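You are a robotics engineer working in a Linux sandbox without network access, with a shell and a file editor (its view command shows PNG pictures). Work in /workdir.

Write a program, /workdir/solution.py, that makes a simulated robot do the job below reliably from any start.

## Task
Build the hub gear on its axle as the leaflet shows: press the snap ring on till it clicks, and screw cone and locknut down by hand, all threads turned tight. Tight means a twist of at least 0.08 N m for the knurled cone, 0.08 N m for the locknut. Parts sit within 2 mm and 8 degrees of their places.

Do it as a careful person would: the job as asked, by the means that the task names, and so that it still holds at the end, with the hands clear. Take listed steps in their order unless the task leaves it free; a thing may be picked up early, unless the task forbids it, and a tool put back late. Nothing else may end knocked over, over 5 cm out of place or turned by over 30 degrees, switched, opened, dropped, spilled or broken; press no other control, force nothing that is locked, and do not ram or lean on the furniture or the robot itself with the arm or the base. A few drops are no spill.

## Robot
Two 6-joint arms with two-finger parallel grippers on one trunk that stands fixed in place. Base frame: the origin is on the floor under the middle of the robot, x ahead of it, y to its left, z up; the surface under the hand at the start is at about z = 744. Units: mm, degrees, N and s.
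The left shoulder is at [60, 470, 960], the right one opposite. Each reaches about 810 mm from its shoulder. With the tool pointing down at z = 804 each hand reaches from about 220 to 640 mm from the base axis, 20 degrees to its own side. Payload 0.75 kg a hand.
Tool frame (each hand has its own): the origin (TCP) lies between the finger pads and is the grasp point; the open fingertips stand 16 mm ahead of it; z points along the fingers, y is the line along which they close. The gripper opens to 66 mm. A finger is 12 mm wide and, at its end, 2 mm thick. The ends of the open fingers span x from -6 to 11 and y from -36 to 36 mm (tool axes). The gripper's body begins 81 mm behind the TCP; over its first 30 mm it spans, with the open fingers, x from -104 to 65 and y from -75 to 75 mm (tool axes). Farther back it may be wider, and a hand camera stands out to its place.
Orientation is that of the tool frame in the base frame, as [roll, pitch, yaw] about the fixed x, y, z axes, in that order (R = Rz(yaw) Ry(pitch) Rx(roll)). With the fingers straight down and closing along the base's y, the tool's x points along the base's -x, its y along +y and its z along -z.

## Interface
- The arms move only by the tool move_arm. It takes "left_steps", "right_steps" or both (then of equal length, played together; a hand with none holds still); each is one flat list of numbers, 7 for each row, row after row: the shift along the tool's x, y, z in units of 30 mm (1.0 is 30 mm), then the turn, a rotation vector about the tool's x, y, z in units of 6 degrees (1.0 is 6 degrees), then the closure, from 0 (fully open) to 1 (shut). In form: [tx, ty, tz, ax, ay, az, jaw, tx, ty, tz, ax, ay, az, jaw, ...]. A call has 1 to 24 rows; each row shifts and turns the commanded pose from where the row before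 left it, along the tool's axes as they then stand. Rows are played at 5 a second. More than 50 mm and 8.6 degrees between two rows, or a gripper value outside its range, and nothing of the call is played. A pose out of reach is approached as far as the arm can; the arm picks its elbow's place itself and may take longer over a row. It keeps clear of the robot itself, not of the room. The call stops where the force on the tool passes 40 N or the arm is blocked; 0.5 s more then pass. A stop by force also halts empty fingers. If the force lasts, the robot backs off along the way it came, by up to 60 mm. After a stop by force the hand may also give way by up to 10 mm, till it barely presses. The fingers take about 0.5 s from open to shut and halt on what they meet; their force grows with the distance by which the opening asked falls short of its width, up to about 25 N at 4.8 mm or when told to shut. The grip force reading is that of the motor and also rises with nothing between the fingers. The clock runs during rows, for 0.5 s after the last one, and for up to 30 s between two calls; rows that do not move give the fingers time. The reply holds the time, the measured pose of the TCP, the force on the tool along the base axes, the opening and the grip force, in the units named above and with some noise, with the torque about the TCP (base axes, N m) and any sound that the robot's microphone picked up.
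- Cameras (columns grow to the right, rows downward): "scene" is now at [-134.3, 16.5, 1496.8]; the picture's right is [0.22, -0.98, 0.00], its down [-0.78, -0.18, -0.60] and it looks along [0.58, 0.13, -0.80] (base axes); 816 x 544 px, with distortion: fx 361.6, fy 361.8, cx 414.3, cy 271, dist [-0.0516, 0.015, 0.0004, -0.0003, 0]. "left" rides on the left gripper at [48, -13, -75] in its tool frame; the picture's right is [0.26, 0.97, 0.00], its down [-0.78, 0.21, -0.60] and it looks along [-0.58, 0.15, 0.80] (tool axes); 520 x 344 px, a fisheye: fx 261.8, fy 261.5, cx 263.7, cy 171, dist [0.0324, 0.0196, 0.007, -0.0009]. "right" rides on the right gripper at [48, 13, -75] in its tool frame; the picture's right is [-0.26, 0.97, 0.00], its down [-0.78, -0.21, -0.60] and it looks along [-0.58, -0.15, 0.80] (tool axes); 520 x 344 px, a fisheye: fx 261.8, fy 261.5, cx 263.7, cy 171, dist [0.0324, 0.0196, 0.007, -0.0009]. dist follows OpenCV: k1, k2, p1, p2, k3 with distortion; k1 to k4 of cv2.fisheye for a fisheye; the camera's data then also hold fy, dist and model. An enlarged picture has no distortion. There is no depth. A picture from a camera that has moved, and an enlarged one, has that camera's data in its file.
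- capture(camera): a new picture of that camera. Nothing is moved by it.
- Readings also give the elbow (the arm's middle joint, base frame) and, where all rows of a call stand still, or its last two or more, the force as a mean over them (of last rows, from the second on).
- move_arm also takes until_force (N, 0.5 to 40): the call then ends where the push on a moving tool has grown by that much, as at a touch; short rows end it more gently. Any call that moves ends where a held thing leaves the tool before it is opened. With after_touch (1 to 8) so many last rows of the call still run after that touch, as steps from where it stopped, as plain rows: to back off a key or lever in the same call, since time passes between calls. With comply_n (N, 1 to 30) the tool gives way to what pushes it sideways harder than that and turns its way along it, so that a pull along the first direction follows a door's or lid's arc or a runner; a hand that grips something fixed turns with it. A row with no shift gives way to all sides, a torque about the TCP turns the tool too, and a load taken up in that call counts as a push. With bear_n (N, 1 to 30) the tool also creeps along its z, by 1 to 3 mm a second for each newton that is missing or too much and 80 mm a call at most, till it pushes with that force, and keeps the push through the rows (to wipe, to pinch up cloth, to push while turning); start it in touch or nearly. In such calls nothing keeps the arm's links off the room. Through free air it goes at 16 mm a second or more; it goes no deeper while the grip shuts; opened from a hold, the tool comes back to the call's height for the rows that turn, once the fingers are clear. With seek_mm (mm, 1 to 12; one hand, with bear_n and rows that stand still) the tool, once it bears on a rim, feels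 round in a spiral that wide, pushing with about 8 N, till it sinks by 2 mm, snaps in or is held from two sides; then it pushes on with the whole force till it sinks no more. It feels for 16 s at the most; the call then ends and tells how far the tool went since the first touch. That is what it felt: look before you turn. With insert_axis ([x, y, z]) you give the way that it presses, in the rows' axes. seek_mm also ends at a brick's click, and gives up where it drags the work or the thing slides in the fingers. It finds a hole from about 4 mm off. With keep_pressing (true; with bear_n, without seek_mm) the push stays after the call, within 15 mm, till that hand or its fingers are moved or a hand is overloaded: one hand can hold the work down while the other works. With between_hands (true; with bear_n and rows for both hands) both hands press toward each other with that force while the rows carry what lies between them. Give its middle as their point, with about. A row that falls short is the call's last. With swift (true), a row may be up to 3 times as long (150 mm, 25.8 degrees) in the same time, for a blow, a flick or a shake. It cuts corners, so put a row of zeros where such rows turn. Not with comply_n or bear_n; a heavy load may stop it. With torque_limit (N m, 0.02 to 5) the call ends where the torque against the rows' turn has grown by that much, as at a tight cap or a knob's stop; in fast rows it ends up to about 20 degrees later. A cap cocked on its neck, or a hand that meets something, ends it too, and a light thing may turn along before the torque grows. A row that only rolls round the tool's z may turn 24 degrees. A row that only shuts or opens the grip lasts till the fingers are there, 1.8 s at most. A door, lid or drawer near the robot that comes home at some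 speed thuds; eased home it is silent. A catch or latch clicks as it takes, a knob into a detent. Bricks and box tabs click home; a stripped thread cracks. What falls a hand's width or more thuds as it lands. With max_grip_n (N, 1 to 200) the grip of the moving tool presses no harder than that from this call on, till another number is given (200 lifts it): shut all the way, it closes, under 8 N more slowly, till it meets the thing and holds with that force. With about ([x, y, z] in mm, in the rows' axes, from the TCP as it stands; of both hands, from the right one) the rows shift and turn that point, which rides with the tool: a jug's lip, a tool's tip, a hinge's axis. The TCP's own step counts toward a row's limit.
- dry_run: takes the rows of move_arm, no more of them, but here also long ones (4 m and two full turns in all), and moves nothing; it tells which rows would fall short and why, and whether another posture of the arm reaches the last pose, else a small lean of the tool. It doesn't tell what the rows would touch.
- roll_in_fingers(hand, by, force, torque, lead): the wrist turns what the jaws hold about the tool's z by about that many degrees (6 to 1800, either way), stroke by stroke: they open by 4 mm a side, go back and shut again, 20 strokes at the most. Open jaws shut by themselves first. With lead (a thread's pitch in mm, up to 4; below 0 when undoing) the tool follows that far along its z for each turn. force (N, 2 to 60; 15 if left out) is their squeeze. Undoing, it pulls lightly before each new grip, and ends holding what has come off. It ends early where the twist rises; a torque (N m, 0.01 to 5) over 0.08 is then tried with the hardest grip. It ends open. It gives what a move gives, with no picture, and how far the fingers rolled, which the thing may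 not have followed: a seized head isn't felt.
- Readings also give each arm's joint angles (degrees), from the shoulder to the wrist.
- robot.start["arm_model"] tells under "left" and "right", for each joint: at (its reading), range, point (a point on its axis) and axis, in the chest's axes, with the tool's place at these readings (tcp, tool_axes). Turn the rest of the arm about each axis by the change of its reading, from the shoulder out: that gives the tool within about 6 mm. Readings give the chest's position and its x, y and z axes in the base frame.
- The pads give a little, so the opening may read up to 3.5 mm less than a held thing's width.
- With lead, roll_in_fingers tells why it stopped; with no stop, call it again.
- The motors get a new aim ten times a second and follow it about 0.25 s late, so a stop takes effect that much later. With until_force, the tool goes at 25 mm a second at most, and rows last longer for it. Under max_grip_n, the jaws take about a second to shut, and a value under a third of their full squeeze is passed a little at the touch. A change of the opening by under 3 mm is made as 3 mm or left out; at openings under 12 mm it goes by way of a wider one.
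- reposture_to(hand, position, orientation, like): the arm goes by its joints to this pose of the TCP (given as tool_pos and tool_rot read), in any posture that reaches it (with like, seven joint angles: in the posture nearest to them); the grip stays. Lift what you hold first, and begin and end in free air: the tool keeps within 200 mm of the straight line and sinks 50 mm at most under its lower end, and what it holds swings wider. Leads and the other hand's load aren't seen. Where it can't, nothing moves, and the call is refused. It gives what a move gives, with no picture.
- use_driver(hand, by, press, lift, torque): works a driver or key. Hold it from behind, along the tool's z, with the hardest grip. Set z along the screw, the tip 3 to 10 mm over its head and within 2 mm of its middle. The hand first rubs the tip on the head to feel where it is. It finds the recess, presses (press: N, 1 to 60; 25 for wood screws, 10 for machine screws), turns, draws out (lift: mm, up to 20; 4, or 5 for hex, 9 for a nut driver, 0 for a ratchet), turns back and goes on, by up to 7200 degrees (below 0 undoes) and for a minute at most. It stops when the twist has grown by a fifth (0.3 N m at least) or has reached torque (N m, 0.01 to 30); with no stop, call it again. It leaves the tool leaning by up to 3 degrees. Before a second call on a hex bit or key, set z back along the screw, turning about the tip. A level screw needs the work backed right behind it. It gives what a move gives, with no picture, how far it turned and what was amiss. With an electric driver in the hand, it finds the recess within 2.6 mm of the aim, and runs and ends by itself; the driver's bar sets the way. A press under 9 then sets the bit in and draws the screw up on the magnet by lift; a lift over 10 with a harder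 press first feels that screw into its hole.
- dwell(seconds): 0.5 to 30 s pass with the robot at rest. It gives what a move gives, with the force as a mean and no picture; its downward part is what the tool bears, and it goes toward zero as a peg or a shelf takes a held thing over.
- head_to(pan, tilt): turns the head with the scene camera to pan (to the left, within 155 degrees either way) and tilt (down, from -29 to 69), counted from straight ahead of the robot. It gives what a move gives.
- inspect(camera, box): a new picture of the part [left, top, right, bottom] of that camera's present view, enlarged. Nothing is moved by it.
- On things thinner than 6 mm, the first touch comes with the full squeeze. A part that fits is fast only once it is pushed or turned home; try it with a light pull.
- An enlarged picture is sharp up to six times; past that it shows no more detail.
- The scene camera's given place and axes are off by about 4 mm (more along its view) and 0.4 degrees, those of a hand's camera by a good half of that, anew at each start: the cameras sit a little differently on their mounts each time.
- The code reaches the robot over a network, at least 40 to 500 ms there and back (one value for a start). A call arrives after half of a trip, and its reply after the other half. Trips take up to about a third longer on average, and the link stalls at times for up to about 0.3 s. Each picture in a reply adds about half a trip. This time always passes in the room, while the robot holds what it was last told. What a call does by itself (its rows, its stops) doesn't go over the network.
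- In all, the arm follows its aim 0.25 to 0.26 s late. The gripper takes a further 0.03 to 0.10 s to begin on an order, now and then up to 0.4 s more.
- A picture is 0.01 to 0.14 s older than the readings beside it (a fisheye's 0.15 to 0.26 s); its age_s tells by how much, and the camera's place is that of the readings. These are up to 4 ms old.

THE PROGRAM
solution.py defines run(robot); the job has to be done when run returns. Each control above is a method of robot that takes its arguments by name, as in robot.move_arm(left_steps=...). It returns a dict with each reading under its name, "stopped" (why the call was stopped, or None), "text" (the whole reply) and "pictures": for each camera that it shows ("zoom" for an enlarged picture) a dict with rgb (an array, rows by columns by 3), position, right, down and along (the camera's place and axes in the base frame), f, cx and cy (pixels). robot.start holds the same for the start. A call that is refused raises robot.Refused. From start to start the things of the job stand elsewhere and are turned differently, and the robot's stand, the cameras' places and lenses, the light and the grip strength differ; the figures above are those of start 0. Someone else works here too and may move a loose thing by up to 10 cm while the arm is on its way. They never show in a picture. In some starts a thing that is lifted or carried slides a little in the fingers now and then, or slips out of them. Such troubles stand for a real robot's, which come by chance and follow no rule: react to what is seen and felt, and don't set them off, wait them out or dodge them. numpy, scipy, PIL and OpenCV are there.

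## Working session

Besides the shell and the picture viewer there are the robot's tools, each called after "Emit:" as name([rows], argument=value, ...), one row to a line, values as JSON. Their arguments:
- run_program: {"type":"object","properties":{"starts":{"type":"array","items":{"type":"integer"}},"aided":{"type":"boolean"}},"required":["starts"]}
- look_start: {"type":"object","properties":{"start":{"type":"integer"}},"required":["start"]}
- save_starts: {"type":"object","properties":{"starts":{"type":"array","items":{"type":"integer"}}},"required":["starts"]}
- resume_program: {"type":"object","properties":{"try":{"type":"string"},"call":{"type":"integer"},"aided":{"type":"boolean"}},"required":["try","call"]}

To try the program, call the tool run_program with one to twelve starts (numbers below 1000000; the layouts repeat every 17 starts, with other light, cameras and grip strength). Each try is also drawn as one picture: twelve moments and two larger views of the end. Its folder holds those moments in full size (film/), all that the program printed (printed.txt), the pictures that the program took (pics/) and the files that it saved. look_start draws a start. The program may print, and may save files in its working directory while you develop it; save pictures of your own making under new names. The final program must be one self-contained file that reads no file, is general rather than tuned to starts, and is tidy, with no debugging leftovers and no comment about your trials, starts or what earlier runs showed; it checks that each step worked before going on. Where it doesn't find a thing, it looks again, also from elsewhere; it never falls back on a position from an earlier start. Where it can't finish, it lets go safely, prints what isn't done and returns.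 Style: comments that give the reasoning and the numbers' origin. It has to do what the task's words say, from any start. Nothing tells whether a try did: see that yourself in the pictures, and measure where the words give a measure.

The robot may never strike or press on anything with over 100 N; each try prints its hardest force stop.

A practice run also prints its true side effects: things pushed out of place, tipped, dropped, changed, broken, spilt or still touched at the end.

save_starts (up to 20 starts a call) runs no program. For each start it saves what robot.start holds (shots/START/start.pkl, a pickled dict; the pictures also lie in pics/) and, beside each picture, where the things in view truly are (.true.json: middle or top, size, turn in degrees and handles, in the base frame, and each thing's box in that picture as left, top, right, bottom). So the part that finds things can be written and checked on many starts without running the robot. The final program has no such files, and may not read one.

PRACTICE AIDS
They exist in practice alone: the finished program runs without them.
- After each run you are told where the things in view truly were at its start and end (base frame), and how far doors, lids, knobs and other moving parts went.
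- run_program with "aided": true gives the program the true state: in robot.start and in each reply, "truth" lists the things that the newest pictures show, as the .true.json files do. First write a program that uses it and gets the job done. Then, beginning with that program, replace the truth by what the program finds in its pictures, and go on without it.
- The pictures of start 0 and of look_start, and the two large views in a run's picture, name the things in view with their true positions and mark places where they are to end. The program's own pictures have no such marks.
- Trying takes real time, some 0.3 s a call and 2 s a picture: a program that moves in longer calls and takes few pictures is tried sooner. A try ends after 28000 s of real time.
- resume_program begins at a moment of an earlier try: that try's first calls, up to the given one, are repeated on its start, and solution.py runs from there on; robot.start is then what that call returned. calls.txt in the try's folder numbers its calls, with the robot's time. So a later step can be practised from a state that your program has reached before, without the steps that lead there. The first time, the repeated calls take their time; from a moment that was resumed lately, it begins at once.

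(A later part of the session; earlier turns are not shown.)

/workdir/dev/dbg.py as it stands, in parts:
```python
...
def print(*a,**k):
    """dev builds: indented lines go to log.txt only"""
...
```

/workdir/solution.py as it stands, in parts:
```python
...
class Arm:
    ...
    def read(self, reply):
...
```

View /workdir/m0.png

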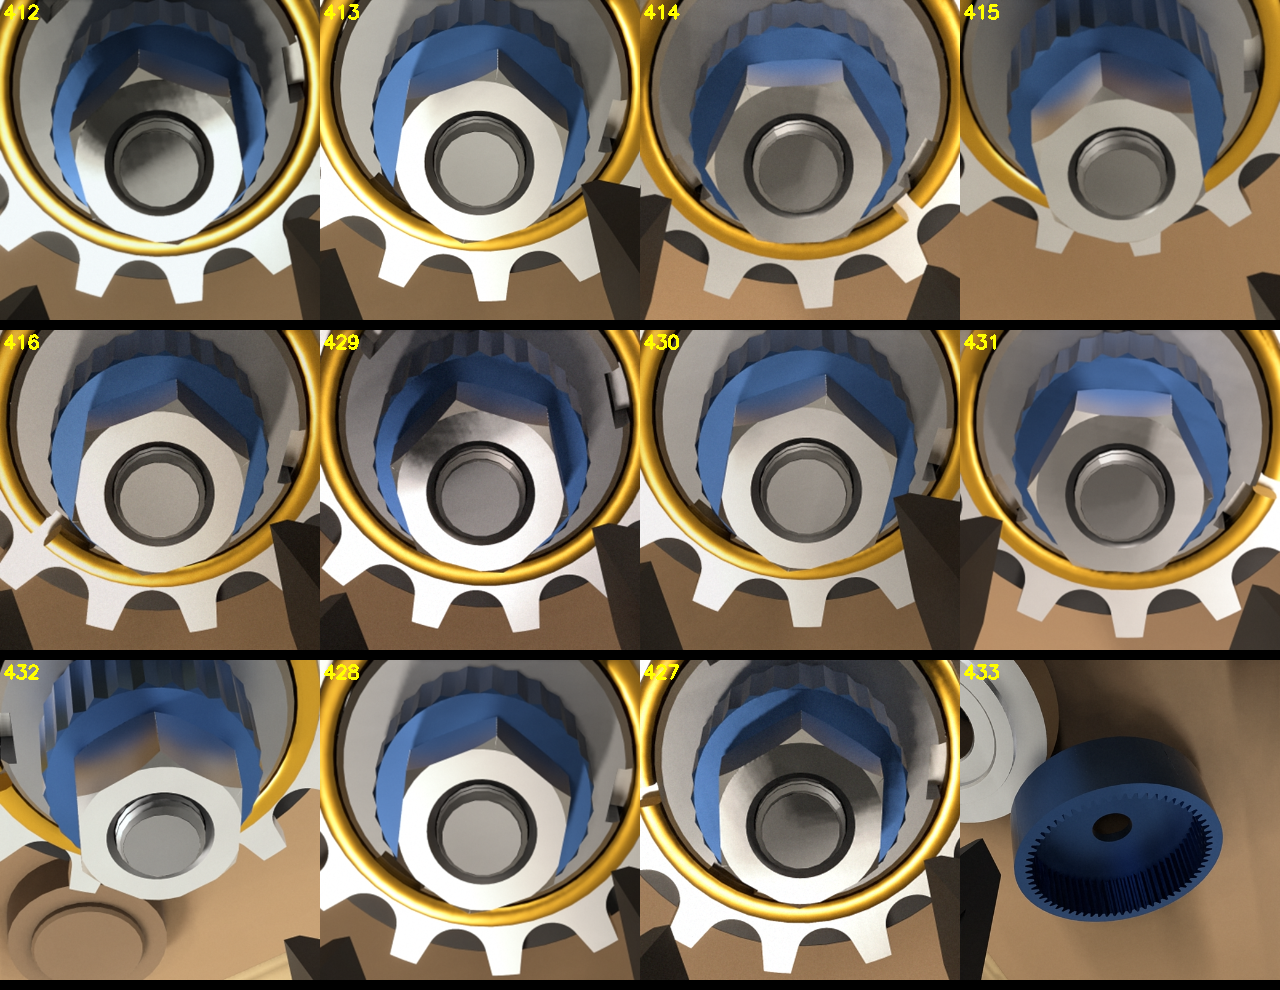

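View /workdir/m1.png

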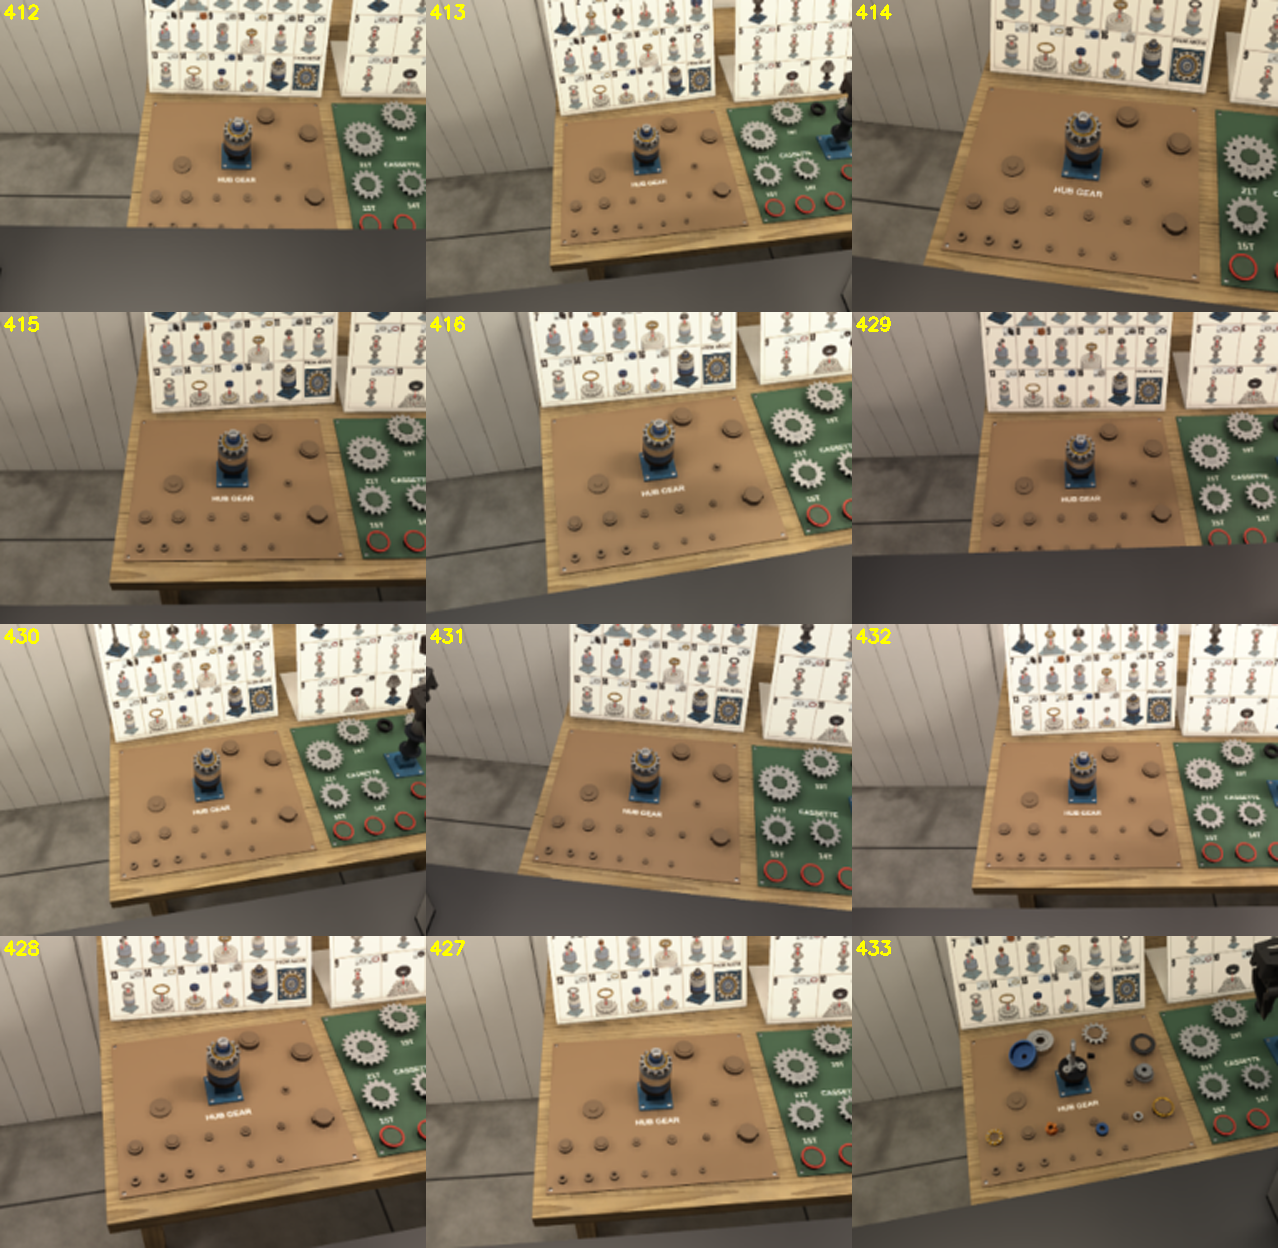

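```bash
cd /workdir; md5sum solution.py final_072.py; wc -l solution.py; python3 -c "import ast;ast.parse(open('solution.py').read());print('parses')"; awk 'length>120' solution.py | wc -l; grep -nE "open\(|pickle|np\.load|imread|imwrite|truth|\.save\(" solution.py | head; grep -niE "start [0-9]|trial|earlier run|debug" solution.py | head; ls -dt /workdir/*/ | head
```

```text
17c020660635a29d8820c45735bb12fb  solution.py
17c020660635a29d8820c45735bb12fb  final_072.py
2524 solution.py
parses
0
/workdir/runs/
/workdir/src_bak_071/
/workdir/dev/
/workdir/src_bak_069/
/workdir/src_bak_064/
/workdir/src/
/workdir/src_bak_060/
/workdir/src_bak_062/
/workdir/src_bak_057/
/workdir/src_bak_058/
```

```bash
cd /workdir/runs; ls -dt * | head -30; echo; for d in $(ls -d *072* *073* 2>/dev/null); do echo "== $d"; ls $d | head -20; done | head -80
```

```text
073_start433
073_start430
073_start415
073_start414
073_start432
073_start413
073_start429
073_start427
073_start428
073_start431
073_start416
073_start412
072_start411
072_start402
072_start406
072_start404
072_start405
072_start400
072_start407
072_start409
072_start410
072_start403
072_start408
072_start401
071_start363
071_start375
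071_start374
071_start372
071_start378
071_start376

== 072_start400
calls.txt
film
film.png
pics
printed.txt
solution.py
== 072_start401
calls.txt
film
film.png
pics
printed.txt
solution.py
== 072_start402
calls.txt
film
film.png
pics
printed.txt
solution.py
== 072_start403
calls.txt
film
film.png
pics
printed.txt
solution.py
== 072_start404
calls.txt
film
film.png
pics
printed.txt
solution.py
== 072_start405
calls.txt
film
film.png
pics
printed.txt
solution.py
== 072_start406
calls.txt
film
film.png
pics
printed.txt
solution.py
== 072_start407
calls.txt
film
film.png
pics
printed.txt
solution.py
== 072_start408
calls.txt
film
film.png
pics
printed.txt
solution.py
== 072_start409
calls.txt
film
film.png
pics
printed.txt
solution.py
== 072_start410
calls.txt
film
film.png
pics
printed.txt
solution.py
== 072_start411
calls.txt
film
```

```bash
cd /workdir/runs; for d in $(ls -d 072_* 073_*); do echo "== $d  $(md5sum < $d/solution.py | cut -c1-8)  | $(tail -n 2 $d/printed.txt | tr '\n' '|' | cut -c1-260)"; done
```

```text
== 072_start400  17c02066  | Trouble: the sprocket driver is not where it was.|Done: the hub is built, the snap ring has clicked, and cone and locknut are tight.|
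== 072_start401  17c02066  | Done: the hub is built, the snap ring has clicked, and cone and locknut are tight.|
== 072_start402  17c02066  | Trouble: the ball cage does not go into its place.|Done: the hub is built, the snap ring has clicked, and cone and locknut are tight.|
== 072_start403  17c02066  | Done: the hub is built, the snap ring has clicked, and cone and locknut are tight.|
== 072_start404  17c02066  | Trouble: the right arm was stopped: stopped in row 7 (right hand): the held thing left the tool; the commanded pose is now the measured one.|Done: the hub is built, the snap ring has clicked, and cone and locknut are tight.|
== 072_start405  17c02066  | Done: the hub is built, the snap ring has clicked, and cone and locknut are tight.|
== 072_start406  17c02066  | Trouble: the right arm was stopped: stopped in row 4 (right hand): the held thing left the tool; the commanded pose is now the measured one.|Done: the hub is built, the snap ring has clicked, and cone and locknut are tight.|
== 072_start407  17c02066  | Done: the hub is built, the snap ring has clicked, and cone and locknut are tight.|
== 072_start408  17c02066  | Done: the hub is built, the snap ring has clicked, and cone and locknut are tight.|
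== 072_start409  17c02066  | Done: the hub is built, the snap ring has clicked, and cone and locknut are tight.|
== 072_start410  17c02066  | Done: the hub is built, the snap ring has clicked, and cone and locknut are tight.|
== 072_start411  17c02066  | Trouble: the fingers did not get hold of the knurled cone.|Done: the hub is built, the snap ring has clicked, and cone and locknut are tight.|
== 073_start412  17c02066  | Done: the hub is built, the snap ring has clicked, and cone and locknut are tight.|
== 073_start413  17c02066  | Done: the hub is built, the snap ring has clicked, and cone and locknut are tight.|
== 073_start414  17c02066  | Trouble: the pawl is not where it was.|Done: the hub is built, the snap ring has clicked, and cone and locknut are tight.|
== 073_start415  17c02066  | Done: the hub is built, the snap ring has clicked, and cone and locknut are tight.|
== 073_start416  17c02066  | Done: the hub is built, the snap ring has clicked, and cone and locknut are tight.|
== 073_start427  17c02066  | Done: the hub is built, the snap ring has clicked, and cone and locknut are tight.|
== 073_start428  17c02066  | Done: the hub is built, the snap ring has clicked, and cone and locknut are tight.|
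== 073_start429  17c02066  | Done: the hub is built, the snap ring has clicked, and cone and locknut are tight.|
== 073_start430  17c02066  | Trouble: no ball ring is to be seen.|Done: the hub is built, the snap ring has clicked, and cone and locknut are tight.|
== 073_start431  17c02066  | Done: the hub is built, the snap ring has clicked, and cone and locknut are tight.|
== 073_start432  17c02066  | Done: the hub is built, the snap ring has clicked, and cone and locknut are tight.|
== 073_start433  17c02066  | Trouble: no gear ring is to be seen.|Not done: the gear ring could not be fitted, so this and all later steps of the leaflet are left.|
```

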